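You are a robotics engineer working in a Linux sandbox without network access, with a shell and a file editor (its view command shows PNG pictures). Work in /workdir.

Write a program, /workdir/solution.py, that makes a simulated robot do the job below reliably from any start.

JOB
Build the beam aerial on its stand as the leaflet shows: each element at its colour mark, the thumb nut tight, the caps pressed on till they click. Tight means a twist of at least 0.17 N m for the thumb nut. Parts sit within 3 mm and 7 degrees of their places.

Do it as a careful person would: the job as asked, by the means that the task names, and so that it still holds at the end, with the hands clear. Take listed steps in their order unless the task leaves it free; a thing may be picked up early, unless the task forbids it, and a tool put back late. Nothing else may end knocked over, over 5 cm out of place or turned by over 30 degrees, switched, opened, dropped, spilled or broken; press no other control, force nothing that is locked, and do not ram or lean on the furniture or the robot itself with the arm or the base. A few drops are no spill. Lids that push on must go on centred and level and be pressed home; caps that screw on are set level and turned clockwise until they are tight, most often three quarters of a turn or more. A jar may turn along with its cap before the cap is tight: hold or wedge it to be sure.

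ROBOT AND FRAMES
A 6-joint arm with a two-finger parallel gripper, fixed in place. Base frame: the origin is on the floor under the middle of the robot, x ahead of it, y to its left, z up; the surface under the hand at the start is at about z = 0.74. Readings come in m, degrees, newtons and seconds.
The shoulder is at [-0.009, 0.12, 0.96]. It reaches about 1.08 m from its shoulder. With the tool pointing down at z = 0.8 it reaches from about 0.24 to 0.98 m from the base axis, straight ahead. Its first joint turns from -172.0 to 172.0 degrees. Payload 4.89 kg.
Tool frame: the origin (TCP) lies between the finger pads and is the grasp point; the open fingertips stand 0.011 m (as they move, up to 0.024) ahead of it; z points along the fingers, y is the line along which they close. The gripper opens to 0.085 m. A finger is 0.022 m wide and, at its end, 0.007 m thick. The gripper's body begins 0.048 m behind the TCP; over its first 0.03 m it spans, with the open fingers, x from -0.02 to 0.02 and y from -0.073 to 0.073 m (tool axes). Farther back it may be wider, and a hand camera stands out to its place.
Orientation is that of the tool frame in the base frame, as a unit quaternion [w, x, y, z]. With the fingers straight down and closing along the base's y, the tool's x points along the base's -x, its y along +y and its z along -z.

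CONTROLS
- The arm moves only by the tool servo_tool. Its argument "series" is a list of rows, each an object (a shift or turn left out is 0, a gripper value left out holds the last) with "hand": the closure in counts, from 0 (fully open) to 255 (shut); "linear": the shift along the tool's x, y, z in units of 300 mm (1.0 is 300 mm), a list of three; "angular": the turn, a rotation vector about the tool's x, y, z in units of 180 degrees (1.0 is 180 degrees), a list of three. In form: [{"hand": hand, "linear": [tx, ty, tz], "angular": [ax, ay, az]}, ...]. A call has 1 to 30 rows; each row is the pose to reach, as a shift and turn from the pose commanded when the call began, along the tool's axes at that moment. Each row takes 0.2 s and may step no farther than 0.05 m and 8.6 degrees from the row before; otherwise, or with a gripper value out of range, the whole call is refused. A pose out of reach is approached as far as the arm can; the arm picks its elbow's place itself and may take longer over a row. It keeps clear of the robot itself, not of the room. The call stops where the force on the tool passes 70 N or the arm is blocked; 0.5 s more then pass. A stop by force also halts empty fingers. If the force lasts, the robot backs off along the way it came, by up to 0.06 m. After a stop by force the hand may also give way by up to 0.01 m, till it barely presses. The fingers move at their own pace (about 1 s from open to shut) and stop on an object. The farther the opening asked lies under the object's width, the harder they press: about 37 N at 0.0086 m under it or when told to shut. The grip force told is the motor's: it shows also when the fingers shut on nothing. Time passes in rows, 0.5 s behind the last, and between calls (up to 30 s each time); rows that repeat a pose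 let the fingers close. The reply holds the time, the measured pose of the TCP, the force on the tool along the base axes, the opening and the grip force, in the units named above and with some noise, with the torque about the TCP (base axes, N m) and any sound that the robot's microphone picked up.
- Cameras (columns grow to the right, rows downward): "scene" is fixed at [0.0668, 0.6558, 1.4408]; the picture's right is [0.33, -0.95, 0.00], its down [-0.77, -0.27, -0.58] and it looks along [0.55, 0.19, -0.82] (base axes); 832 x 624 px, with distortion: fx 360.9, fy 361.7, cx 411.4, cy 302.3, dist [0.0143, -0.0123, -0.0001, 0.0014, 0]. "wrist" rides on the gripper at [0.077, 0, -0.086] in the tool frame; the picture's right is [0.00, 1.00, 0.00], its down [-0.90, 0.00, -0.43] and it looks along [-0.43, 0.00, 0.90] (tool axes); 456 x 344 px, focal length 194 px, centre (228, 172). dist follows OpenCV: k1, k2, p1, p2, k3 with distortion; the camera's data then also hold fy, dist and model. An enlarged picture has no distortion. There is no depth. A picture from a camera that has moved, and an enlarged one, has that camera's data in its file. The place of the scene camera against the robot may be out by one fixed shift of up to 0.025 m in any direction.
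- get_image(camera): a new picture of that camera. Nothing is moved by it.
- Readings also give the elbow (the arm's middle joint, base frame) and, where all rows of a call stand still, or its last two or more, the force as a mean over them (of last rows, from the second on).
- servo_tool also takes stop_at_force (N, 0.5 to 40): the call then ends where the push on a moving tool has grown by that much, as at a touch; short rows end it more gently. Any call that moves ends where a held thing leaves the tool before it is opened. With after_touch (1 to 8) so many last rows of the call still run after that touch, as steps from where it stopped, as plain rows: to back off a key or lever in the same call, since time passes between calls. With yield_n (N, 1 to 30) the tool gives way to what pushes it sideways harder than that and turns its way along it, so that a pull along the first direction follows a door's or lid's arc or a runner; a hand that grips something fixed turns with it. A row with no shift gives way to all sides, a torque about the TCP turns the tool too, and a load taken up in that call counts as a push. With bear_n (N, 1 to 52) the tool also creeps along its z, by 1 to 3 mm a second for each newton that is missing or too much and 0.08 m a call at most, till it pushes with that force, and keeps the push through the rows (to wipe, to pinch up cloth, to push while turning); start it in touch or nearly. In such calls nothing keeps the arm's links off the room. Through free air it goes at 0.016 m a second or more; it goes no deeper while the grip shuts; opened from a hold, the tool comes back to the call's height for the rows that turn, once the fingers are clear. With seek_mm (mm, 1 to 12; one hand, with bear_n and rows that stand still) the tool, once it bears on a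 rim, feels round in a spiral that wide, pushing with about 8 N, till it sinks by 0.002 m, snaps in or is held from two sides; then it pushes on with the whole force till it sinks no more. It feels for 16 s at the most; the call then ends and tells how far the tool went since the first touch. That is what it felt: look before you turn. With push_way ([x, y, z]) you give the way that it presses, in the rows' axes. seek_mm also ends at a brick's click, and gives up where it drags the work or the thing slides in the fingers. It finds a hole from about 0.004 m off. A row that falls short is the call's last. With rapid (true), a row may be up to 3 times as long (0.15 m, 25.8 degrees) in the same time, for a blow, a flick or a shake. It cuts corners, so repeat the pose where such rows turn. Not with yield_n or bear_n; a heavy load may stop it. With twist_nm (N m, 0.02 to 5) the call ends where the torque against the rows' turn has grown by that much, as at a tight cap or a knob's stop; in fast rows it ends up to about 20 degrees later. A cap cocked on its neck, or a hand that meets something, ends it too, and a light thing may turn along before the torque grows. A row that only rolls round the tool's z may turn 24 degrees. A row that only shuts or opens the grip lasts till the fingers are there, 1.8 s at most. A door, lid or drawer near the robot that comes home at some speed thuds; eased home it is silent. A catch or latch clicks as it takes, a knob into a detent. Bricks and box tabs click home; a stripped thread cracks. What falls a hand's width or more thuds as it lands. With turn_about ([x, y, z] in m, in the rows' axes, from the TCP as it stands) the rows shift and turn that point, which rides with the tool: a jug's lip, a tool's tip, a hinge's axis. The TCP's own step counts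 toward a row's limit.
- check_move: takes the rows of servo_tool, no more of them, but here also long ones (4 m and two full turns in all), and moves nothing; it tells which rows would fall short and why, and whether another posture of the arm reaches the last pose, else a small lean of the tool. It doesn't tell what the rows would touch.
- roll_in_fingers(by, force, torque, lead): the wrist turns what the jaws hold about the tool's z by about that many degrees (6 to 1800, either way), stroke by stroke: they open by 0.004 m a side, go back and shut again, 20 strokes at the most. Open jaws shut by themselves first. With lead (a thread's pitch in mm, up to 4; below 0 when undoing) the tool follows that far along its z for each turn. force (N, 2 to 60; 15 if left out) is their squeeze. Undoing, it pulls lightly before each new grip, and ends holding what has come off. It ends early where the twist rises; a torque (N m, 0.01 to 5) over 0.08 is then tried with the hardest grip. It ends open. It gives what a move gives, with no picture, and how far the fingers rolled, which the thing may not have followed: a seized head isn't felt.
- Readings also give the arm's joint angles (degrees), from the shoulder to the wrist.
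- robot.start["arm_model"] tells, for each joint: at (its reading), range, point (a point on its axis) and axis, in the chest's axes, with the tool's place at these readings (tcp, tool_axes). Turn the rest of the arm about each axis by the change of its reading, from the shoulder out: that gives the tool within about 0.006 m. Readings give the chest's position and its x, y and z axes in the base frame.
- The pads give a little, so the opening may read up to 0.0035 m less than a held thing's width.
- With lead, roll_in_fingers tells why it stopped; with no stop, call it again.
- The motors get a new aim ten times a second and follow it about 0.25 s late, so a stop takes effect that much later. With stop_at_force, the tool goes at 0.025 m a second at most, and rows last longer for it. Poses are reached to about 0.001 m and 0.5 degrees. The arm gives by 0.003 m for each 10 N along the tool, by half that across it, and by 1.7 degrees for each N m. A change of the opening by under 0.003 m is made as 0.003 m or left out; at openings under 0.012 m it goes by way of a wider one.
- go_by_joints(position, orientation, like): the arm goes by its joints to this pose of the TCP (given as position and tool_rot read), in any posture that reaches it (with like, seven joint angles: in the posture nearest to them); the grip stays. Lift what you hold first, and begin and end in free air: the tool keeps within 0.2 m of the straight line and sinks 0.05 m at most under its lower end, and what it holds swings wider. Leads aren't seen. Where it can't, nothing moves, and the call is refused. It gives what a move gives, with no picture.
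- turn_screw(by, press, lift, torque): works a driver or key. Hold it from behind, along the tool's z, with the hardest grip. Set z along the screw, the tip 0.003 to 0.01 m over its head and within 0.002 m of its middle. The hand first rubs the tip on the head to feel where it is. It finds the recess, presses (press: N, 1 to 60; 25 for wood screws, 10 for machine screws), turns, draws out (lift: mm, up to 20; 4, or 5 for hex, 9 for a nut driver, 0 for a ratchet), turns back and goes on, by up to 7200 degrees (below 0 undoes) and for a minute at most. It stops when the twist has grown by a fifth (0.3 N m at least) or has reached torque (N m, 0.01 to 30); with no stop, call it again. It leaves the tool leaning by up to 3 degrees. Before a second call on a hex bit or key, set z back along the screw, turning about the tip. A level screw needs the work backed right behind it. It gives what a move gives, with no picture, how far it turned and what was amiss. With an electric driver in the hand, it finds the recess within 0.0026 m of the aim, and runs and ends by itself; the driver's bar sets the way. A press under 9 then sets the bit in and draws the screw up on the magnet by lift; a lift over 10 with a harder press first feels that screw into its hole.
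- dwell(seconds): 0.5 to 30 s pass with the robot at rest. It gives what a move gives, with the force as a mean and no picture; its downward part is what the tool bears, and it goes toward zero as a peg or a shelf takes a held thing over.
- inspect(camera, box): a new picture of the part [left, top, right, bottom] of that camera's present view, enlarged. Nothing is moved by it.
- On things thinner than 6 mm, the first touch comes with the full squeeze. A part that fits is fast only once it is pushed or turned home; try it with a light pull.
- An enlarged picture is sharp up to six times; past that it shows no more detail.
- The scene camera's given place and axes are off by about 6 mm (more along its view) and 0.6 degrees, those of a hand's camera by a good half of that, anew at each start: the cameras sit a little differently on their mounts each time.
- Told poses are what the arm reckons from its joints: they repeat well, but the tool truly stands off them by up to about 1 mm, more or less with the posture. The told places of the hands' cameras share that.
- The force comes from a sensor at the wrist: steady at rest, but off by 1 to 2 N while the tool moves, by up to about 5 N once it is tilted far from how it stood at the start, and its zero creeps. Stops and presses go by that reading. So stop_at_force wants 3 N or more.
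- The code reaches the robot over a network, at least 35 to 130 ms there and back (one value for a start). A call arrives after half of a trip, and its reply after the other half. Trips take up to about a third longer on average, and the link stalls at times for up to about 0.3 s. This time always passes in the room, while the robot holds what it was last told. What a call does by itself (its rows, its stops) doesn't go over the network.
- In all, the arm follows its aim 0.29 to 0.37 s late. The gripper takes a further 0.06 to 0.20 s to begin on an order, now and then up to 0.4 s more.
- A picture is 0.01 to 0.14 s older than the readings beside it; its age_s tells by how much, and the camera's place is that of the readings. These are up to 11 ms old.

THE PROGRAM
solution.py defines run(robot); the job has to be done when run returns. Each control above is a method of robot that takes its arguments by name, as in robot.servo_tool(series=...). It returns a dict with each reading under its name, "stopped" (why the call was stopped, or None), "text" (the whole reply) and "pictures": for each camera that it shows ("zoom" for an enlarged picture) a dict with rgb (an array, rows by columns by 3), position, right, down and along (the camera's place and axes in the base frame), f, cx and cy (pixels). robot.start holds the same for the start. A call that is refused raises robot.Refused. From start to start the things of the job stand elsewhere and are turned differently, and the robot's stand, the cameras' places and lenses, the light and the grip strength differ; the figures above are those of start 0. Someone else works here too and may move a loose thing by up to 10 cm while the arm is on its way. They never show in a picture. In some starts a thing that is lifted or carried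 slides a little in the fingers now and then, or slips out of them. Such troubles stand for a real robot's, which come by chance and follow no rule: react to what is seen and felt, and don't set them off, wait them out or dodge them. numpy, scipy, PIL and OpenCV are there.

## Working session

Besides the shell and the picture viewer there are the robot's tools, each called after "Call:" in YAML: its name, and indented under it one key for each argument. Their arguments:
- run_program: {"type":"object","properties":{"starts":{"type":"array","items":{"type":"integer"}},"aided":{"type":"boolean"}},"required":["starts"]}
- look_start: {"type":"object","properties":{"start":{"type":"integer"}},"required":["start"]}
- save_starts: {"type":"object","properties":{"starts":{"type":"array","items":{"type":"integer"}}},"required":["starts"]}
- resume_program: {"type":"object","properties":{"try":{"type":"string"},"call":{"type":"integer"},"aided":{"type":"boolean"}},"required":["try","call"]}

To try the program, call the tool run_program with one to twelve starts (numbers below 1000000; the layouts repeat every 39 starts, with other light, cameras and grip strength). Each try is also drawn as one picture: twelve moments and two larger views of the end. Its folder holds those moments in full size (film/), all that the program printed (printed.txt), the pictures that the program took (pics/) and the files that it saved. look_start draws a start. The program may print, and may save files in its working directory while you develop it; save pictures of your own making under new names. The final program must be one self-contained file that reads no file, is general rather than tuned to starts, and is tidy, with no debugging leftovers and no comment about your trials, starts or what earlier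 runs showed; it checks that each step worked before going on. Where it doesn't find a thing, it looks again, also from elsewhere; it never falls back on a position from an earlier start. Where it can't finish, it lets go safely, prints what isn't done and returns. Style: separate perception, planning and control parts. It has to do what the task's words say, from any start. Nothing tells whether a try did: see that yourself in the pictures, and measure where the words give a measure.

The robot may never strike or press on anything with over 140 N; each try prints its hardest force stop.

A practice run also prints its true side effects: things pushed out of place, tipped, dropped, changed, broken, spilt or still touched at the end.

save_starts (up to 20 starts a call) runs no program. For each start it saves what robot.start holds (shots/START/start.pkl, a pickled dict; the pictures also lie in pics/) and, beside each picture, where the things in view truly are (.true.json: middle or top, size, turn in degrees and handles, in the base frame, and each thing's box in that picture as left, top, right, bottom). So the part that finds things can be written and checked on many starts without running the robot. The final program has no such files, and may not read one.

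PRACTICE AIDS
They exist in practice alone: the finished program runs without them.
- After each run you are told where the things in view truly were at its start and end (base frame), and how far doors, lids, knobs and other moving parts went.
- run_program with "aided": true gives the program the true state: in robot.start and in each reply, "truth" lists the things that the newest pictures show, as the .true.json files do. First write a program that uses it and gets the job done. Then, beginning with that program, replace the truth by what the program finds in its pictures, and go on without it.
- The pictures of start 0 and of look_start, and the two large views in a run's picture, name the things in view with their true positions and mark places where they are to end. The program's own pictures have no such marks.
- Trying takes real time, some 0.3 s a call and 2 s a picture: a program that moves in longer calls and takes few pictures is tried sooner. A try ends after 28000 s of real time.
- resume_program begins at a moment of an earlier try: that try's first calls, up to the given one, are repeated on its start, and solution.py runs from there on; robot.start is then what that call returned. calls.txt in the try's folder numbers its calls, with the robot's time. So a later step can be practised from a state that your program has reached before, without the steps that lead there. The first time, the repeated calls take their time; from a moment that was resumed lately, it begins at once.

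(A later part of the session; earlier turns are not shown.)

Call:
run_program:
  starts: [61,62,63,64,65,66,67,68,69,70,71,72]
  aided: true

```text
start 61: the program ran to its end; ended at 1031 s after 468 calls; force stops 0; side effects: none; picture: runs/025_start61/film.png
truly, at the start (base frame, m): aerial boom middle [0.441, 0.652, 0.764], turned 37.0 degrees; element saddle middle [0.781, 0.307, 0.75], turned -119.0 degrees; red element middle [0.322, 0.817, 0.747], turned -54.0 degrees; element saddle middle [0.666, 0.511, 0.75], turned 83.0 degrees; gold element middle [0.174, 0.86, 0.747], turned -53.0 degrees; element saddle middle [0.607, 0.695, 0.75], turned -92.0 degrees; green element middle [0.398, 0.7, 0.747], turned -50.0 degrees; element saddle middle [0.467, 0.461, 0.75], turned -167.0 degrees; blue element middle [0.333, 0.905, 0.747], turned -53.0 degrees; element saddle middle [0.68, 0.406, 0.75], turned 101.0 degrees; purple element middle [0.424, 0.793, 0.747], turned -43.0 degrees; thumb nut middle [0.584, 0.44, 0.747], turned -142.0 degrees; keeper cap middle [0.772, 0.563, 0.748], turned 93.0 degrees; keeper cap middle [0.857, 0.514, 0.748], turned -67.0 degrees; keeper cap middle [0.749, 0.461, 0.748], turned 59.0 degrees; keeper cap middle [0.792, 0.379, 0.748], turned 90.0 degrees
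truly, at the end (base frame, m): aerial boom middle [0.557, 0.596, 0.828], turned -45.0 degrees; element saddle middle [0.658, 0.495, 0.826], turned 134.0 degrees; red element middle [0.456, 0.696, 0.835], turned -45.0 degrees; element saddle middle [0.596, 0.557, 0.826], turned 136.0 degrees; gold element middle [0.502, 0.651, 0.835], turned -45.0 degrees; element saddle middle [0.456, 0.697, 0.826], turned -45.0 degrees; green element middle [0.532, 0.621, 0.835], turned -46.0 degrees; element saddle middle [0.502, 0.651, 0.826], turned -45.0 degrees; blue element middle [0.595, 0.556, 0.835], turned -44.0 degrees; element saddle middle [0.532, 0.621, 0.826], turned -46.0 degrees; purple element middle [0.658, 0.495, 0.835], turned -46.0 degrees; thumb nut middle [0.562, 0.59, 0.831], turned -80.0 degrees; keeper cap middle [0.456, 0.697, 0.851], turned 92.0 degrees; keeper cap middle [0.532, 0.62, 0.851], turned -67.0 degrees; keeper cap middle [0.502, 0.651, 0.851], turned 58.0 degrees; keeper cap middle [0.596, 0.557, 0.851], turned 75.0 degrees
The aerial is built.

start 62: the program ran to its end; ended at 1140 s after 524 calls; force stops 0; side effects: none; picture: runs/025_start62/film.png
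truly, at the start (base frame, m): aerial boom middle [0.359, 0.45, 0.764], turned -47.0 degrees; element saddle middle [0.662, 0.176, 0.75], turned 54.0 degrees; red element middle [0.203, 0.833, 0.747], turned -49.0 degrees; element saddle middle [0.586, 0.577, 0.75], turned -41.0 degrees; gold element middle [0.064, 0.888, 0.747], turned -128.0 degrees; element saddle middle [0.536, 0.491, 0.75], turned -98.0 degrees; green element middle [0.311, 0.667, 0.747], turned -75.0 degrees; element saddle middle [0.58, 0.309, 0.75], turned 170.0 degrees; blue element middle [0.063, 0.739, 0.747], turned -161.0 degrees; element saddle middle [0.36, 0.533, 0.75], turned 58.0 degrees; purple element middle [0.299, 0.798, 0.747], turned -19.0 degrees; thumb nut middle [0.437, 0.491, 0.747], turned -43.0 degrees; keeper cap middle [0.548, 0.544, 0.748], turned 47.0 degrees; keeper cap middle [0.625, 0.461, 0.748], turned 63.0 degrees; keeper cap middle [0.855, 0.48, 0.748], turned -63.0 degrees; keeper cap middle [0.757, 0.266, 0.748], turned -179.0 degrees
truly, at the end (base frame, m): aerial boom middle [0.416, 0.595, 0.828], turned -45.0 degrees; element saddle middle [0.517, 0.495, 0.826], turned 135.0 degrees; red element middle [0.316, 0.696, 0.835], turned -45.0 degrees; element saddle middle [0.361, 0.65, 0.826], turned -45.0 degrees; gold element middle [0.361, 0.651, 0.835], turned 135.0 degrees; element saddle middle [0.391, 0.62, 0.826], turned -44.0 degrees; green element middle [0.391, 0.62, 0.835], turned -44.0 degrees; element saddle middle [0.455, 0.557, 0.826], turned 135.0 degrees; blue element middle [0.455, 0.556, 0.835], turned 136.0 degrees; element saddle middle [0.316, 0.697, 0.826], turned 135.0 degrees; purple element middle [0.517, 0.495, 0.835],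 turned -45.0 degrees; thumb nut middle [0.421, 0.59, 0.831], turned -80.0 degrees; keeper cap middle [0.315, 0.697, 0.851], turned 85.0 degrees; keeper cap middle [0.516, 0.495, 0.851], turned 155.0 degrees; keeper cap middle [0.391, 0.62, 0.851], turned -81.0 degrees; keeper cap middle [0.455, 0.556, 0.851], turned -180.0 degrees
purple element on pin 5: the fingers didn't get round the purple element; trying again
purple element on pin 5: the part slipped out of the fingers; trying again
cap on pin 1: the part slipped out of the fingers; trying again
The aerial is built.

start 63: the program ran to its end; ended at 1093 s after 471 calls; force stops 0; side effects: none; picture: runs/025_start63/film.png
truly, at the start (base frame, m): aerial boom middle [0.411, 0.412, 0.764], turned -41.0 degrees; element saddle middle [0.443, 0.696, 0.75], turned 0.0 degrees; red element middle [0.271, 0.805, 0.747], turned -44.0 degrees; element saddle middle [0.41, 0.316, 0.75], turned -25.0 degrees; gold element middle [0.192, 0.907, 0.747], turned -65.0 degrees; element saddle middle [0.589, 0.455, 0.75], turned 21.0 degrees; green element middle [0.359, 0.661, 0.747], turned 11.0 degrees; element saddle middle [0.57, 0.536, 0.75], turned 167.0 degrees; blue element middle [0.209, 0.805, 0.747], turned -34.0 degrees; element saddle middle [0.585, 0.268, 0.75], turned -162.0 degrees; purple element middle [0.202, 0.643, 0.747], turned 138.0 degrees; thumb nut middle [0.586, 0.378, 0.747], turned 80.0 degrees; keeper cap middle [0.689, 0.374, 0.748], turned 173.0 degrees; keeper cap middle [0.709, 0.49, 0.748], turned -28.0 degrees; keeper cap middle [0.771, 0.38, 0.748], turned 16.0 degrees; keeper cap middle [0.84, 0.456, 0.748], turned 55.0 degrees
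truly, at the end (base frame, m): aerial boom middle [0.451, 0.56, 0.828], turned -45.0 degrees; element saddle middle [0.35, 0.661, 0.826], turned -45.0 degrees; red element middle [0.35, 0.661, 0.835], turned -45.0 degrees; element saddle middle [0.397, 0.616, 0.826], turned -46.0 degrees; gold element middle [0.396, 0.615, 0.835], turned -46.0 degrees; element saddle middle [0.552, 0.459, 0.826], turned -45.0 degrees; green element middle [0.427, 0.585, 0.835], turned -44.0 degrees; element saddle middle [0.49, 0.521, 0.826], turned 134.0 degrees; blue element middle [0.49, 0.521, 0.835], turned -45.0 degrees; element saddle middle [0.426, 0.585, 0.826], turned -44.0 degrees; purple element middle [0.552, 0.459, 0.835], turned 135.0 degrees; thumb nut middle [0.456, 0.555, 0.831], turned 138.0 degrees; keeper cap middle [0.396, 0.615, 0.851], turned 157.0 degrees; keeper cap middle [0.35, 0.662, 0.851], turned -15.0 degrees; keeper cap middle [0.427, 0.585, 0.851], turned 16.0 degrees; keeper cap middle [0.551, 0.459, 0.851], turned 35.0 degrees
The aerial is built.

start 64: the program ran to its end; ended at 1096 s after 499 calls; force stops 0; side effects: none; picture: runs/025_start64/film.png
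truly, at the start (base frame, m): aerial boom middle [0.49, 0.434, 0.764], turned 136.0 degrees; element saddle middle [0.906, 0.163, 0.75], turned -45.0 degrees; red element middle [0.317, 0.749, 0.747], turned -45.0 degrees; element saddle middle [0.595, 0.414, 0.75], turned -65.0 degrees; gold element middle [0.101, 0.809, 0.747], turned -62.0 degrees; element saddle middle [0.761, 0.335, 0.75], turned -159.0 degrees; green element middle [0.505, 0.65, 0.747], turned -72.0 degrees; element saddle middle [0.49, 0.351, 0.75], turned -164.0 degrees; blue element middle [0.341, 0.893, 0.747], turned 50.0 degrees; element saddle middle [0.744, 0.525, 0.75], turned -136.0 degrees; purple element middle [0.434, 0.807, 0.747], turned -46.0 degrees; thumb nut middle [0.751, 0.453, 0.747], turned -75.0 degrees; keeper cap middle [0.695, 0.38, 0.748], turned -21.0 degrees; keeper cap middle [0.914, 0.529, 0.748], turned -154.0 degrees; keeper cap middle [0.813, 0.248, 0.748], turned 41.0 degrees; keeper cap middle [0.957, 0.298, 0.748], turned 98.0 degrees
truly, at the end (base frame, m): aerial boom middle [0.557, 0.525, 0.828], turned -45.0 degrees; element saddle middle [0.658, 0.425, 0.826], turned -45.0 degrees; red element middle [0.456, 0.625, 0.835], turned -45.0 degrees; element saddle middle [0.533, 0.549, 0.826], turned -45.0 degrees; gold element middle [0.502, 0.579, 0.835], turned -45.0 degrees; element saddle middle [0.596, 0.486, 0.826], turned 135.0 degrees; green element middle [0.533, 0.549, 0.835], turned -45.0 degrees; element saddle middle [0.502, 0.58, 0.826], turned 135.0 degrees; blue element middle [0.597, 0.486, 0.835], turned -46.0 degrees; element saddle middle [0.456, 0.626, 0.826], turned -45.0 degrees; purple element middle [0.658, 0.424, 0.835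], turned -45.0 degrees; thumb nut middle [0.562, 0.52, 0.831], turned -124.0 degrees; keeper cap middle [0.502, 0.58, 0.851], turned -65.0 degrees; keeper cap middle [0.533, 0.549, 0.851], turned -117.0 degrees; keeper cap middle [0.597, 0.486, 0.851], turned 27.0 degrees; keeper cap middle [0.658, 0.425, 0.851], turned 99.0 degrees
red element on pin 1: the part slipped out of the fingers; trying again
The aerial is built.

start 65: the program ran to its end; ended at 1067 s after 487 calls; force stops 0; side effects: none; picture: runs/025_start65/film.png
truly, at the start (base frame, m): aerial boom middle [0.318, 0.596, 0.764], turned 126.0 degrees; element saddle middle [0.86, 0.278, 0.75], turned -108.0 degrees; red element middle [0.35, 0.819, 0.747], turned -49.0 degrees; element saddle middle [0.489, 0.376, 0.75], turned 23.0 degrees; gold element middle [0.143, 0.859, 0.747], turned -77.0 degrees; element saddle middle [0.566, 0.31, 0.75], turned 41.0 degrees; green element middle [0.43, 0.731, 0.747], turned -64.0 degrees; element saddle middle [0.89, 0.489, 0.75], turned -176.0 degrees; blue element middle [0.237, 0.788, 0.747], turned -45.0 degrees; element saddle middle [0.722, 0.35, 0.75], turned -66.0 degrees; purple element middle [0.374, 0.779, 0.747], turned -48.0 degrees; thumb nut middle [0.604, 0.452, 0.747], turned 72.0 degrees; keeper cap middle [0.74, 0.427, 0.748], turned 165.0 degrees; keeper cap middle [0.828, 0.442, 0.748], turned -80.0 degrees; keeper cap middle [0.959, 0.542, 0.748], turned -22.0 degrees; keeper cap middle [0.885, 0.386, 0.748], turned -66.0 degrees
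truly, at the end (base frame, m): aerial boom middle [0.557, 0.595, 0.828], turned -45.0 degrees; element saddle middle [0.659, 0.495, 0.826], turned -45.0 degrees; red element middle [0.456, 0.696, 0.835], turned -44.0 degrees; element saddle middle [0.456, 0.696, 0.826], turned 136.0 degrees; gold element middle [0.503, 0.65, 0.835], turned -46.0 degrees; element saddle middle [0.502, 0.65, 0.826], turned -46.0 degrees; green element middle [0.533, 0.62, 0.835], turned -45.0 degrees; element saddle middle [0.597, 0.557, 0.826], turned 136.0 degrees; blue element middle [0.596, 0.556, 0.835], turned -44.0 degrees; element saddle middle [0.533, 0.62, 0.826], turned -45.0 degrees; purple element middle [0.659, 0.495, 0.835], turned -45.0 degrees; thumb nut middle [0.562, 0.591, 0.831], turned 58.0 degrees; keeper cap middle [0.456, 0.696, 0.851], turned 165.0 degrees; keeper cap middle [0.502, 0.65, 0.851], turned -81.0 degrees; keeper cap middle [0.658, 0.495, 0.851], turned 86.0 degrees; keeper cap middle [0.597, 0.557, 0.851], turned -81.0 degrees
The aerial is built.

start 66: the program ran to its end; ended at 1110 s after 514 calls; force stops 0; side effects: none; picture: runs/025_start66/film.png
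truly, at the start (base frame, m): aerial boom middle [0.411, 0.408, 0.764], turned 157.0 degrees; element saddle middle [0.591, 0.208, 0.75], turned -83.0 degrees; red element middle [0.294, 0.843, 0.747], turned -52.0 degrees; element saddle middle [0.897, 0.498, 0.75], turned -103.0 degrees; gold element middle [0.089, 0.896, 0.747], turned 39.0 degrees; element saddle middle [0.701, 0.484, 0.75], turned 151.0 degrees; green element middle [0.411, 0.692, 0.747], turned -82.0 degrees; element saddle middle [0.605, 0.471, 0.75], turned 113.0 degrees; blue element middle [0.177, 0.817, 0.747], turned -47.0 degrees; element saddle middle [0.783, 0.47, 0.75], turned 101.0 degrees; purple element middle [0.231, 0.664, 0.747], turned -14.0 degrees; thumb nut middle [0.588, 0.287, 0.747], turned 3.0 degrees; keeper cap middle [0.558, 0.447, 0.748], turned 37.0 degrees; keeper cap middle [0.747, 0.408, 0.748], turned -40.0 degrees; keeper cap middle [0.722, 0.299, 0.748], turned 151.0 degrees; keeper cap middle [0.679, 0.235, 0.748], turned -143.0 degrees
truly, at the end (base frame, m): aerial boom middle [0.451, 0.56, 0.828], turned -45.0 degrees; element saddle middle [0.49, 0.521, 0.826], turned -45.0 degrees; red element middle [0.351, 0.662, 0.835], turned -45.0 degrees; element saddle middle [0.551, 0.459, 0.826], turned -45.0 degrees; gold element middle [0.397, 0.616, 0.835], turned -46.0 degrees; element saddle middle [0.397, 0.615, 0.826], turned 135.0 degrees; green element middle [0.426, 0.585, 0.835], turned -45.0 degrees; element saddle middle [0.351, 0.662, 0.826], turned 135.0 degrees; blue element middle [0.49, 0.521, 0.835], turned -45.0 degrees; element saddle middle [0.426, 0.585, 0.826], turned 135.0 degrees; purple element middle [0.551, 0.459, 0.835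], turned -45.0 degrees; thumb nut middle [0.456, 0.555, 0.831], turned -125.0 degrees; keeper cap middle [0.551, 0.459, 0.851], turned 12.0 degrees; keeper cap middle [0.397, 0.615, 0.851], turned -52.0 degrees; keeper cap middle [0.427, 0.585, 0.851], turned 149.0 degrees; keeper cap middle [0.49, 0.521, 0.851], turned -143.0 degrees
The aerial is built.

start 67: the program ran to its end; ended at 998 s after 457 calls; force stops 0; side effects: none; picture: runs/025_start67/film.png
truly, at the start (base frame, m): aerial boom middle [0.438, 0.385, 0.764], turned 138.0 degrees; element saddle middle [0.465, 0.26, 0.75], turned 146.0 degrees; red element middle [0.366, 0.658, 0.747], turned -46.0 degrees; element saddle middle [0.477, 0.418, 0.75], turned 34.0 degrees; gold element middle [0.21, 0.847, 0.747], turned -93.0 degrees; element saddle middle [0.648, 0.129, 0.75], turned -120.0 degrees; green element middle [0.454, 0.647, 0.747], turned 150.0 degrees; element saddle middle [0.718, 0.397, 0.75], turned 160.0 degrees; blue element middle [0.342, 0.734, 0.747], turned -43.0 degrees; element saddle middle [0.663, 0.334, 0.75], turned -102.0 degrees; purple element middle [0.337, 0.678, 0.747], turned -45.0 degrees; thumb nut middle [0.572, 0.196, 0.747], turned -59.0 degrees; keeper cap middle [0.885, 0.412, 0.748], turned 66.0 degrees; keeper cap middle [0.84, 0.318, 0.748], turned -48.0 degrees; keeper cap middle [0.823, 0.354, 0.748], turned -82.0 degrees; keeper cap middle [0.93, 0.421, 0.748], turned -110.0 degrees
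truly, at the end (base frame, m): aerial boom middle [0.522, 0.489, 0.828], turned -45.0 degrees; element saddle middle [0.561, 0.451, 0.826], turned 135.0 degrees; red element middle [0.421, 0.59, 0.835], turned -45.0 degrees; element saddle middle [0.421, 0.59, 0.826], turned 135.0 degrees; gold element middle [0.467, 0.544, 0.835], turned -45.0 degrees; element saddle middle [0.623, 0.389, 0.826], turned -46.0 degrees; green element middle [0.497, 0.515, 0.835], turned 136.0 degrees; element saddle middle [0.497, 0.515, 0.826], turned 136.0 degrees; blue element middle [0.561, 0.451, 0.835], turned -45.0 degrees; element saddle middle [0.467, 0.544, 0.826], turned -45.0 degrees; purple element middle [0.623, 0.389, 0.835], turned -46.0 degrees; thumb nut middle [0.527, 0.484, 0.831], turned 164.0 degrees; keeper cap middle [0.497, 0.514, 0.851], turned 65.0 degrees; keeper cap middle [0.467, 0.545, 0.851], turned -47.0 degrees; keeper cap middle [0.421, 0.591, 0.851], turned -88.0 degrees; keeper cap middle [0.561, 0.451, 0.851], turned -108.0 degrees
The aerial is built.

start 68: the program ran to its end; ended at 1032 s after 462 calls; force stops 0; side effects: none; picture: runs/025_start68/film.png
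truly, at the start (base frame, m): aerial boom middle [0.54, 0.412, 0.764], turned -139.0 degrees; element saddle middle [0.366, 0.494, 0.75], turned -160.0 degrees; red element middle [0.244, 0.785, 0.747], turned -47.0 degrees; element saddle middle [0.635, 0.4, 0.75], turned -170.0 degrees; gold element middle [0.081, 0.845, 0.747], turned 156.0 degrees; element saddle middle [0.632, 0.209, 0.75], turned -166.0 degrees; green element middle [0.367, 0.697, 0.747], turned -17.0 degrees; element saddle middle [0.541, 0.601, 0.75], turned 171.0 degrees; blue element middle [0.193, 0.827, 0.747], turned -63.0 degrees; element saddle middle [0.632, 0.312, 0.75], turned 0.0 degrees; purple element middle [0.313, 0.768, 0.747], turned -49.0 degrees; thumb nut middle [0.49, 0.267, 0.747], turned 135.0 degrees; keeper cap middle [0.714, 0.479, 0.748], turned -13.0 degrees; keeper cap middle [0.789, 0.446, 0.748], turned -178.0 degrees; keeper cap middle [0.83, 0.429, 0.748], turned -88.0 degrees; keeper cap middle [0.697, 0.344, 0.748], turned -137.0 degrees
truly, at the end (base frame, m): aerial boom middle [0.451, 0.56, 0.828], turned -45.0 degrees; element saddle middle [0.397, 0.615, 0.826], turned -45.0 degrees; red element middle [0.35, 0.662, 0.835], turned -45.0 degrees; element saddle middle [0.427, 0.585, 0.826], turned -45.0 degrees; gold element middle [0.396, 0.616, 0.835], turned -45.0 degrees; element saddle middle [0.552, 0.459, 0.826], turned 134.0 degrees; green element middle [0.427, 0.585, 0.835], turned -45.0 degrees; element saddle middle [0.35, 0.662, 0.826], turned 135.0 degrees; blue element middle [0.49, 0.521, 0.835], turned -45.0 degrees; element saddle middle [0.49, 0.521, 0.826], turned -45.0 degrees; purple element middle [0.552, 0.459, 0.835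], turned -46.0 degrees; thumb nut middle [0.456, 0.555, 0.831], turned 11.0 degrees; keeper cap middle [0.351, 0.661, 0.851], turned 3.0 degrees; keeper cap middle [0.49, 0.521, 0.851], turned -180.0 degrees; keeper cap middle [0.552, 0.459, 0.851], turned -104.0 degrees; keeper cap middle [0.427, 0.585, 0.851], turned -137.0 degrees
red element on pin 1: the red element isn't where it was; trying again
gold element on pin 2: the part slipped out of the fingers; trying again
The aerial is built.

start 69: the program ran to its end; ended at 1014 s after 455 calls; force stops 0; side effects: none; picture: runs/025_start69/film.png
truly, at the start (base frame, m): aerial boom middle [0.464, 0.377, 0.764], turned -41.0 degrees; element saddle middle [0.459, 0.498, 0.75], turned 106.0 degrees; red element middle [0.255, 0.715, 0.747], turned -44.0 degrees; element saddle middle [0.651, 0.379, 0.75], turned 60.0 degrees; gold element middle [0.156, 0.867, 0.747], turned 86.0 degrees; element saddle middle [0.695, 0.188, 0.75], turned 19.0 degrees; green element middle [0.369, 0.643, 0.747], turned -163.0 degrees; element saddle middle [0.629, 0.494, 0.75], turned -12.0 degrees; blue element middle [0.252, 0.807, 0.747], turned -37.0 degrees; element saddle middle [0.593, 0.444, 0.75], turned 52.0 degrees; purple element middle [0.459, 0.778, 0.747], turned -12.0 degrees; thumb nut middle [0.7, 0.331, 0.747], turned -51.0 degrees; keeper cap middle [0.66, 0.555, 0.748], turned 24.0 degrees; keeper cap middle [0.687, 0.285, 0.748], turned 122.0 degrees; keeper cap middle [0.76, 0.391, 0.748], turned -169.0 degrees; keeper cap middle [0.933, 0.294, 0.748], turned 130.0 degrees
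truly, at the end (base frame, m): aerial boom middle [0.522, 0.561, 0.828], turned -45.0 degrees; element saddle middle [0.421, 0.661, 0.826], turned 135.0 degrees; red element middle [0.42, 0.661, 0.835], turned -45.0 degrees; element saddle middle [0.466, 0.616, 0.826], turned 136.0 degrees; gold element middle [0.466, 0.616, 0.835], turned 136.0 degrees; element saddle middle [0.561, 0.522, 0.826], turned -45.0 degrees; green element middle [0.497, 0.585, 0.835], turned 135.0 degrees; element saddle middle [0.497, 0.585, 0.826], turned -45.0 degrees; blue element middle [0.561, 0.522, 0.835], turned -45.0 degrees; element saddle middle [0.622, 0.46, 0.826], turned -45.0 degrees; purple element middle [0.622, 0.46, 0.835], turned -45.0 degrees; thumb nut middle [0.527, 0.555, 0.831], turned 8.0 degrees; keeper cap middle [0.42, 0.661, 0.851], turned 115.0 degrees; keeper cap middle [0.497, 0.585, 0.851], turned 124.0 degrees; keeper cap middle [0.466, 0.616, 0.851], turned -169.0 degrees; keeper cap middle [0.622, 0.46, 0.851], turned 129.0 degrees
The aerial is built.

start 70: the program ran to its end; ended at 1128 s after 522 calls; force stops 0; side effects: none; picture: runs/025_start70/film.png
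truly, at the start (base frame, m): aerial boom middle [0.379, 0.505, 0.764], turned -38.0 degrees; element saddle middle [0.455, 0.528, 0.75], turned 162.0 degrees; red element middle [0.167, 0.677, 0.747], turned -149.0 degrees; element saddle middle [0.817, 0.427, 0.75], turned 9.0 degrees; gold element middle [0.238, 0.989, 0.747], turned -46.0 degrees; element saddle middle [0.538, 0.605, 0.75], turned -12.0 degrees; green element middle [0.373, 0.783, 0.747], turned -144.0 degrees; element saddle middle [0.378, 0.415, 0.75], turned 139.0 degrees; blue element middle [0.18, 0.857, 0.747], turned -41.0 degrees; element saddle middle [0.595, 0.276, 0.75], turned 56.0 degrees; purple element middle [0.33, 0.909, 0.747], turned -45.0 degrees; thumb nut middle [0.621, 0.337, 0.747], turned -47.0 degrees; keeper cap middle [0.596, 0.589, 0.748], turned -132.0 degrees; keeper cap middle [0.644, 0.507, 0.748], turned -65.0 degrees; keeper cap middle [0.744, 0.398, 0.748], turned 115.0 degrees; keeper cap middle [0.889, 0.385, 0.748], turned 3.0 degrees
truly, at the end (base frame, m): aerial boom middle [0.451, 0.63, 0.828], turned -45.0 degrees; element saddle middle [0.35, 0.731, 0.826], turned 136.0 degrees; red element middle [0.35, 0.731, 0.835], turned 136.0 degrees; element saddle middle [0.552, 0.53, 0.826], turned -45.0 degrees; gold element middle [0.396, 0.685, 0.835], turned -44.0 degrees; element saddle middle [0.426, 0.655, 0.826], turned -45.0 degrees; green element middle [0.426, 0.655, 0.835], turned 135.0 degrees; element saddle middle [0.396, 0.685, 0.826], turned 136.0 degrees; blue element middle [0.49, 0.592, 0.835], turned -44.0 degrees; element saddle middle [0.49, 0.592, 0.826], turned 136.0 degrees; purple element middle [0.552, 0.531, 0.835], turned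 -44.0 degrees; thumb nut middle [0.456, 0.626, 0.831], turned 13.0 degrees; keeper cap middle [0.49, 0.592, 0.851], turned -158.0 degrees; keeper cap middle [0.35, 0.731, 0.851], turned -49.0 degrees; keeper cap middle [0.427, 0.655, 0.851], turned 99.0 degrees; keeper cap middle [0.552, 0.53, 0.851], turned -14.0 degrees
gold element on pin 2: the part slipped out of the fingers; trying again
The aerial is built.

start 71: the program ran to its end; ended at 1097 s after 509 calls; force stops 0; side effects: none; picture: runs/025_start71/film.png
truly, at the start (base frame, m): aerial boom middle [0.229, 0.502, 0.764], turned 127.0 degrees; element saddle middle [0.447, 0.648, 0.75], turned 45.0 degrees; red element middle [0.158, 0.765, 0.747], turned -47.0 degrees; element saddle middle [0.474, 0.539, 0.75], turned -146.0 degrees; gold element middle [0.083, 0.882, 0.747], turned 146.0 degrees; element saddle middle [0.413, 0.424, 0.75], turned -39.0 degrees; green element middle [0.295, 0.68, 0.747], turned -170.0 degrees; element saddle middle [0.519, 0.409, 0.75], turned -161.0 degrees; blue element middle [0.131, 0.811, 0.747], turned -32.0 degrees; element saddle middle [0.692, 0.551, 0.75], turned -50.0 degrees; purple element middle [0.208, 0.739, 0.747], turned -56.0 degrees; thumb nut middle [0.434, 0.48, 0.747], turned -88.0 degrees; keeper cap middle [0.588, 0.302, 0.748], turned 66.0 degrees; keeper cap middle [0.597, 0.447, 0.748], turned 56.0 degrees; keeper cap middle [0.782, 0.481, 0.748], turned 133.0 degrees; keeper cap middle [0.736, 0.447, 0.748], turned -39.0 degrees
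truly, at the end (base frame, m): aerial boom middle [0.381, 0.56, 0.828], turned -45.0 degrees; element saddle middle [0.279, 0.662, 0.826], turned 135.0 degrees; red element middle [0.279, 0.662, 0.835], turned -45.0 degrees; element saddle middle [0.481, 0.46, 0.826], turned 135.0 degrees; gold element middle [0.326, 0.615, 0.835], turned 135.0 degrees; element saddle middle [0.326, 0.616, 0.826], turned -45.0 degrees; green element middle [0.356, 0.585, 0.835], turned 135.0 degrees; element saddle middle [0.419, 0.521, 0.826], turned 136.0 degrees; blue element middle [0.42, 0.521, 0.835], turned -45.0 degrees; element saddle middle [0.356, 0.585, 0.826], turned -45.0 degrees; purple element middle [0.481, 0.46, 0.835], turned -45.0 degrees; thumb nut middle [0.385, 0.555, 0.831], turned -1.0 degrees; keeper cap middle [0.325, 0.616, 0.851], turned 65.0 degrees; keeper cap middle [0.279, 0.661, 0.851], turned 70.0 degrees; keeper cap middle [0.481, 0.46, 0.851], turned 118.0 degrees; keeper cap middle [0.356, 0.585, 0.851], turned -53.0 degrees
The aerial is built.

start 72: the program ran to its end; ended at 1097 s after 488 calls; force stops 0; side effects: none; picture: runs/025_start72/film.png
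truly, at the start (base frame, m): aerial boom middle [0.328, 0.385, 0.764], turned -46.0 degrees; element saddle middle [0.674, 0.445, 0.75], turned -93.0 degrees; red element middle [0.203, 0.761, 0.747], turned -47.0 degrees; element saddle middle [0.32, 0.507, 0.75], turned 78.0 degrees; gold element middle [0.098, 0.881, 0.747], turned 10.0 degrees; element saddle middle [0.78, 0.371, 0.75], turned 150.0 degrees; green element middle [0.309, 0.618, 0.747], turned -34.0 degrees; element saddle middle [0.616, 0.237, 0.75], turned -89.0 degrees; blue element middle [0.074, 0.708, 0.747], turned -37.0 degrees; element saddle middle [0.571, 0.442, 0.75], turned -36.0 degrees; purple element middle [0.247, 0.682, 0.747], turned -58.0 degrees; thumb nut middle [0.599, 0.378, 0.747], turned -105.0 degrees; keeper cap middle [0.545, 0.316, 0.748], turned 129.0 degrees; keeper cap middle [0.746, 0.483, 0.748], turned -119.0 degrees; keeper cap middle [0.802, 0.457, 0.748], turned -135.0 degrees; keeper cap middle [0.856, 0.248, 0.748], turned 47.0 degrees
truly, at the end (base frame, m): aerial boom middle [0.416, 0.524, 0.828], turned -45.0 degrees; element saddle middle [0.361, 0.58, 0.826], turned -45.0 degrees; red element middle [0.315, 0.626, 0.835], turned -45.0 degrees; element saddle middle [0.315, 0.626, 0.826], turned 135.0 degrees; gold element middle [0.361, 0.58, 0.835], turned -45.0 degrees; element saddle middle [0.516, 0.424, 0.826], turned 135.0 degrees; green element middle [0.391, 0.549, 0.835], turned -45.0 degrees; element saddle middle [0.455, 0.486, 0.826], turned -45.0 degrees; blue element middle [0.454, 0.485, 0.835], turned -45.0 degrees; element saddle middle [0.391, 0.549, 0.826], turned -45.0 degrees; purple element middle [0.517, 0.424, 0.835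], turned -46.0 degrees; thumb nut middle [0.421, 0.52, 0.831], turned -51.0 degrees; keeper cap middle [0.315, 0.626, 0.851], turned 147.0 degrees; keeper cap middle [0.391, 0.549, 0.851], turned -134.0 degrees; keeper cap middle [0.455, 0.485, 0.851], turned -135.0 degrees; keeper cap middle [0.516, 0.424, 0.851], turned 32.0 degrees
The aerial is built.
```

```bash
cd /workdir; grep -l -i "leant\|crack\|hardest" runs/02[145]*/log.txt; for d in runs/02[45]*; do echo "$(basename $d) clicks=$(grep -c -i 'heard:.*\(snap\|click\)' $d/log.txt) seek=$(grep -c seek_mm $d/log.txt) thud=$(grep -c thud $d/log.txt) $(grep '^rolled' $d/log.txt | sed 's/  */ /g; s/\([0-9]\.[0-9]\)[0-9]*/\1/g' | cut -c1-100 | tr '\n' ';')"; done | cut -c1-220; grep -h -o "heard: [^|]*" runs/02[45]*/log.txt | sort | uniq -c
```

```text
024_start42 clicks=5 seek=0 thud=0 rolled 1060.0 [0.0 0.1 3.6] ;rolled 900.0 [0.2 0.0 0.1] ;rolled 204.0 [0.1 0.3 0.1] the twist at the wrist rose to the torque asked for;
024_start43 clicks=0 seek=0 thud=1 
024_start50 clicks=5 seek=0 thud=0 rolled 1050.0 [ 0.0 -0.3 3.8] ;rolled 900.0 [ 0.1 -0.3 -0.6] ;rolled 239.0 [ 0.1 -0.2 1.2] the twist at the wrist rose to the torque asked for;
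024_start52 clicks=5 seek=0 thud=1 rolled 1060.0 [-0.4 -0.0 4.3] ;rolled 900.0 [-0.1 0.6 0.0] ;rolled 200.0 [-0.2 0.2 1.8] the twist at the wrist rose to the torque asked for;
024_start53 clicks=5 seek=0 thud=0 rolled 1050.0 [0.0 0.8 3.3] ;rolled 890.0 [ 0.3 0.4 -0.9] ;rolled 268.0 [0.0 0.1 0.8] the twist at the wrist rose to the torque asked for;
024_start54 clicks=5 seek=0 thud=0 rolled 1050.0 [-0.9 0.6 4.5] ;rolled 900.0 [-0.2 0.3 -0.7] ;rolled 231.0 [-0.2 -0.1 0.5] the twist at the wrist rose to the torque asked for;
024_start55 clicks=5 seek=0 thud=0 rolled 1060.0 [0.0 0.3 2.8] ;rolled 900.0 [-0.1 -0.2 -1.4] ;rolled 241.0 [-0.1 0.2 1.3] the twist at the wrist rose to the torque asked for;
024_start56 clicks=5 seek=0 thud=0 rolled 1060.0 [ 0.1 -0.2 4.5] ;rolled 900.0 [ 0.2 -0.1 0.2] ;rolled 223.0 [0.4 0.2 1.3] the twist at the wrist rose to the torque asked for;
024_start57 clicks=5 seek=0 thud=0 rolled 1050.0 [-0.0 0.7 3.3] ;rolled 900.0 [-0.2 0.2 -1.2] ;rolled 233.0 [-0.3 0.1 1.0] the twist at the wrist rose to the torque asked for;
024_start58 clicks=5 seek=0 thud=0 rolled 1060.0 [0.3 0.0 3.0] ;rolled 900.0 [ 0.2 -0.1 -0.6] ;rolled 201.0 [ 0.2 -0.2 0.1] the twist at the wrist rose to the torque asked for;
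024_start59 clicks=5 seek=0 thud=0 rolled 1060.0 [-0.2 -0.4 3.3] ;rolled 900.0 [-0.3 -0.3 0.0] ;rolled 238.0 [-0.0 0.3 0.8] the twist at the wrist rose to the torque asked for;
024_start60 clicks=5 seek=0 thud=0 rolled 1050.0 [ 0.2 -0.4 4.4] ;rolled 900.0 [-0.1 -0.0 -0.0] ;rolled 236.0 [ 0.0 -0.3 1.4] the twist at the wrist rose to the torque asked for;
025_start61 clicks=5 seek=0 thud=0 rolled 1060.0 [-0.1 -0.3 3.1] ;rolled 900.0 [-0.3 -0.1 0.4] ;rolled 238.0 [-0.3 0.1 0.9] the twist at the wrist rose to the torque asked for;
025_start62 clicks=5 seek=0 thud=1 rolled 1050.0 [0.1 0.0 2.0] ;rolled 900.0 [ 0.2 0.5 -1.4] ;rolled 240.0 [0.3 0.5 1.4] the twist at the wrist rose to the torque asked for;
025_start63 clicks=5 seek=0 thud=0 rolled 1050.0 [-0.1 -0.4 2.7] ;rolled 900.0 [ 0.0 -0.0 -1.7] ;rolled 231.0 [0.3 0.0 1.8] the twist at the wrist rose to the torque asked for;
025_start64 clicks=5 seek=0 thud=1 rolled 1050.0 [ 0.0 -0.1 4.1] ;rolled 900.0 [-0.1 -0.0 0.3] ;rolled 233.0 [0.2 0.5 1.5] the twist at the wrist rose to the torque asked for;
025_start65 clicks=5 seek=1 thud=0 rolled 1060.0 [-0.4 -0.3 3.3] ;rolled 900.0 [-0.4 -0.3 -1.5] ;rolled 233.0 [-1.0 -0.9 2.1] the twist at the wrist rose to the torque asked for;
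025_start66 clicks=5 seek=0 thud=0 rolled 1050.0 [-0.0 -0.1 2.4] ;rolled 900.0 [ 0.3 -0.3 1.2] ;rolled 241.0 [ 0.3 -0.1 1.4] the twist at the wrist rose to the torque asked for;
025_start67 clicks=5 seek=0 thud=0 rolled 1050.0 [-0.0 -0.1 3.8] ;rolled 900.0 [ 0.0 -0.2 -1.7] ;rolled 264.0 [ 0.4 -0.0 1.1] the twist at the wrist rose to the torque asked for;
025_start68 clicks=5 seek=0 thud=0 rolled 1050.0 [ 0.1 -0.2 2.0] ;rolled 900.0 [-0.0 -0.0 -1.3] ;rolled 230.0 [0.3 0.3 1.3] the twist at the wrist rose to the torque asked for;
025_start69 clicks=5 seek=0 thud=0 rolled 1060.0 [-0.0 -0.7 1.9] ;rolled 900.0 [-0.0 0.0 0.7] ;rolled 240.0 [-0.2 -0.4 0.9] the twist at the wrist rose to the torque asked for;
025_start70 clicks=5 seek=0 thud=0 rolled 1050.0 [-0.2 0.0 2.7] ;rolled 900.0 [-0.1 0.0 -0.4] ;rolled 239.0 [-0.1 0.2 0.7] the twist at the wrist rose to the torque asked for;
025_start71 clicks=5 seek=0 thud=0 rolled 1050.0 [ 0.4 -0.5 3.3] ;rolled 900.0 [ 0.4 -0.1 -0.7] ;rolled 240.0 [ 0.5 -0.3 1.1] the twist at the wrist rose to the torque asked for;
025_start72 clicks=5 seek=0 thud=0 rolled 1050.0 [-0.0 0.4 3.0] ;rolled 900.0 [ 0.2 0.7 -1.6] ;rolled 261.0 [-0.2 0.1 0.8] the twist at the wrist rose to the torque asked for;
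     30 heard: snap
     85 heard: snap 
      4 heard: thud 
```

View /workdir/runs/025_start62/film.png

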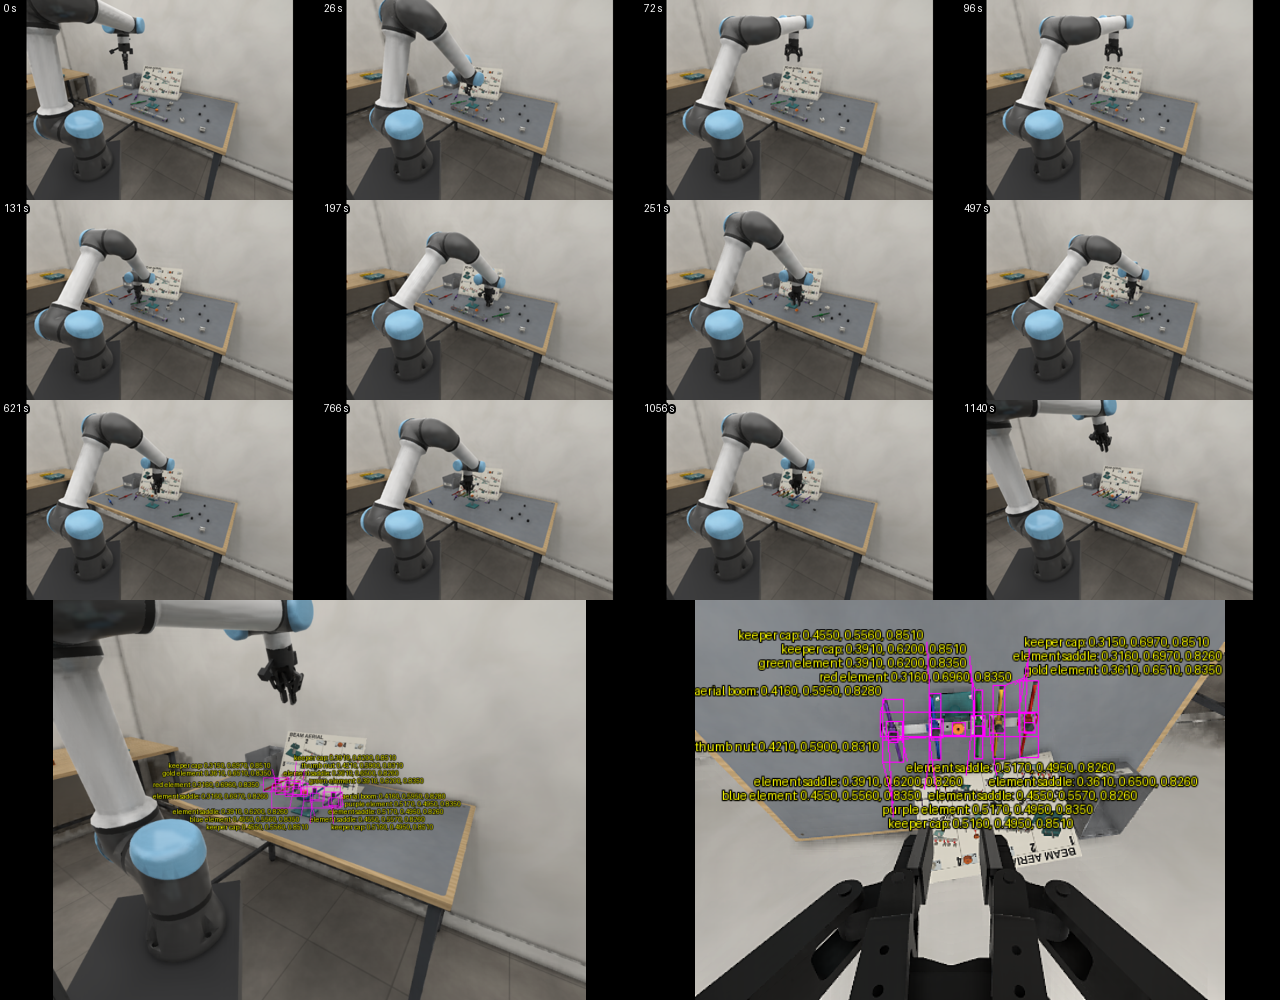

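```bash
cd /workdir && n=$(grep -n "seek_mm" runs/025_start65/log.txt | head -1 | cut -d: -f1); sed -n "$((n-12)),$((n+6))p" runs/025_start65/log.txt | sed 's/  */ /g' | cut -c1-250; echo; for d in runs/02[145]*; do grep '^down' $d/log.txt; done | sed 's/\[/ /g; s/\]/ /g' | awk '{k=$2; if ($3=="element") k="element"; n=NF; z=$(n-3); c[k]++; if (z>3.0 && k!="thumb") print}' | head
```

```text
grasp boom 20 2.200 True False [-0. -0. -1.] -71.234
look boom [-0.8352 -1.5354 0.0223] 1 0.891 <t032>
 #96 t=180.6 servo_tool 13 {'stop_at_force': 6} h= p=[0.3175, 0.5956, 0.7715] f=[0.4, -0.1, 0.0] tq=[0.02, 0.04, 0.0] op=0.0309 g=0.0 
 #97 t=182.3 servo_tool 3 {} h=255 p=[0.3176, 0.5957, 0.7715] f=[0.7, -0.2, 0.1] tq=[0.06, 0.05, -0.01] op=0.0201 g=37.9 
gripped boom [ 0.0442 0.5973 -0.0201] 0.037 0.830 <t033>
carried boom [-0.1593 0.0055 -0.5821] [ 0.0001 -0.4274 -0.0088] 0.800 <t034>
seat [0.3668 0.2371 0.0171] -0.057 0.894 <t035>
 #111 t=206.7 servo_tool 18 {'stop_at_force': 6} h= p=[0.5564, 0.5967, 0.8408] f=[0.5, -1.1, -1.7] tq=[0.05, 0.01, 0.0] op=0.0201 g=38.1 stopped in row 17: the force on the tool changed by as much as was asked; the commanded pose now lies on the row'
down boom 1.000 [ 0.0858 -0.4764 5.8381] [ 0.5 -1.1 -1.7]
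carried boom [0.7427 0.0158 0.4272] [-0.0007 1.6806 -0.0368] 0.741 <t036>
seat [ 0.2691 0.3246 -0.0332] -0.056 0.958 <t037>
 #117 t=216.0 servo_tool 18 {'stop_at_force': 6} h= p=[0.5562, 0.5969, 0.8421] f=[-0.1, -1.0, 0.0] tq=[0.05, 0.03, 0.04] op=0.0201 g=37.4 stopped in row 16: the force on the tool changed by as much as was asked; the commanded pose now lies on the row
 #118 t=218.9 servo_tool 3 {'bear_n': 8, 'seek_mm': 3, 'push_way': [0.026293184911267746, -0.004529859574353194, 0.9996440110356578]} h= p=[0.5563, 0.5962, 0.8364] f=[0.2, -0.1, 0.4] tq=[0.03, -0.02, 0.01] op=0.0201 g=37.5 the tool went since the fir
 #119 t=220.4 servo_tool 2 {'stop_at_force': 6} h= p=[0.5563, 0.5962, 0.8364] f=[0.3, -0.1, 0.5] tq=[0.05, 0.0, -0.01] op=0.0201 g=38.2 stopped in row 2: the force on the tool changed by as much as was asked; the commanded pose now lies on the row's 
down boom 1.000 [ 0.0038 -1.0867 1.176 ] [ 0.3 -0.1 0.5]
 #120 t=222.2 servo_tool 3 {} h=164 p=[0.5563, 0.5962, 0.8365] f=[0.0, -0.2, 0.1] tq=[0.04, -0.01, 0.0] op=0.0309 g=0.0 
on pin boom [-0.2419 -0.3514 2.2635] 0.267 0.743 <t038>
 #123 t=225.5 servo_tool 3 {} h=152 p=[0.5559, 0.5969, 0.8812] f=[0.1, 0.1, -0.4] tq=[-0.02, -0.01, -0.03] op=0.0347 g=0.0 
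grasp thumb nut 24 1.501 True False [-0. 0. -1.] -1.082

down red element on pin 1 5.000  0.0785 0.2702 5.7225   0.9 0.3 0.3 
down gold element on pin 2 5.000   0.9705 -0.1206  5.6229   0.5 0.4 0.7 
down green element on pin 3 4.500  -0.2365  0.484   5.0135    1.1  0.  -0.3 
down blue element on pin 4 4.500   0.0014 -0.0053  3.8836    1.   0.3 -0.1 
down purple element on pin 5 4.500   0.3545 -0.1626  5.1637    0.7  0.3 -0.7 
down red element on pin 1 4.500  -0.1472  0.0163  4.759    0.4 0.7 0.3 
down gold element on pin 2 4.500  0.6976 0.0501 5.1992   0.2 1.2 0.4 
down green element on pin 3 5.000  -0.0397  0.3932  5.3314   0.5 0.8 0.4 
down blue element on pin 4 4.000  0.3505 0.2909 4.1673   0.  1.  0.2 
down purple element on pin 5 4.500  0.312  0.3425 4.1593   -0.3  0.1  0.2 
```

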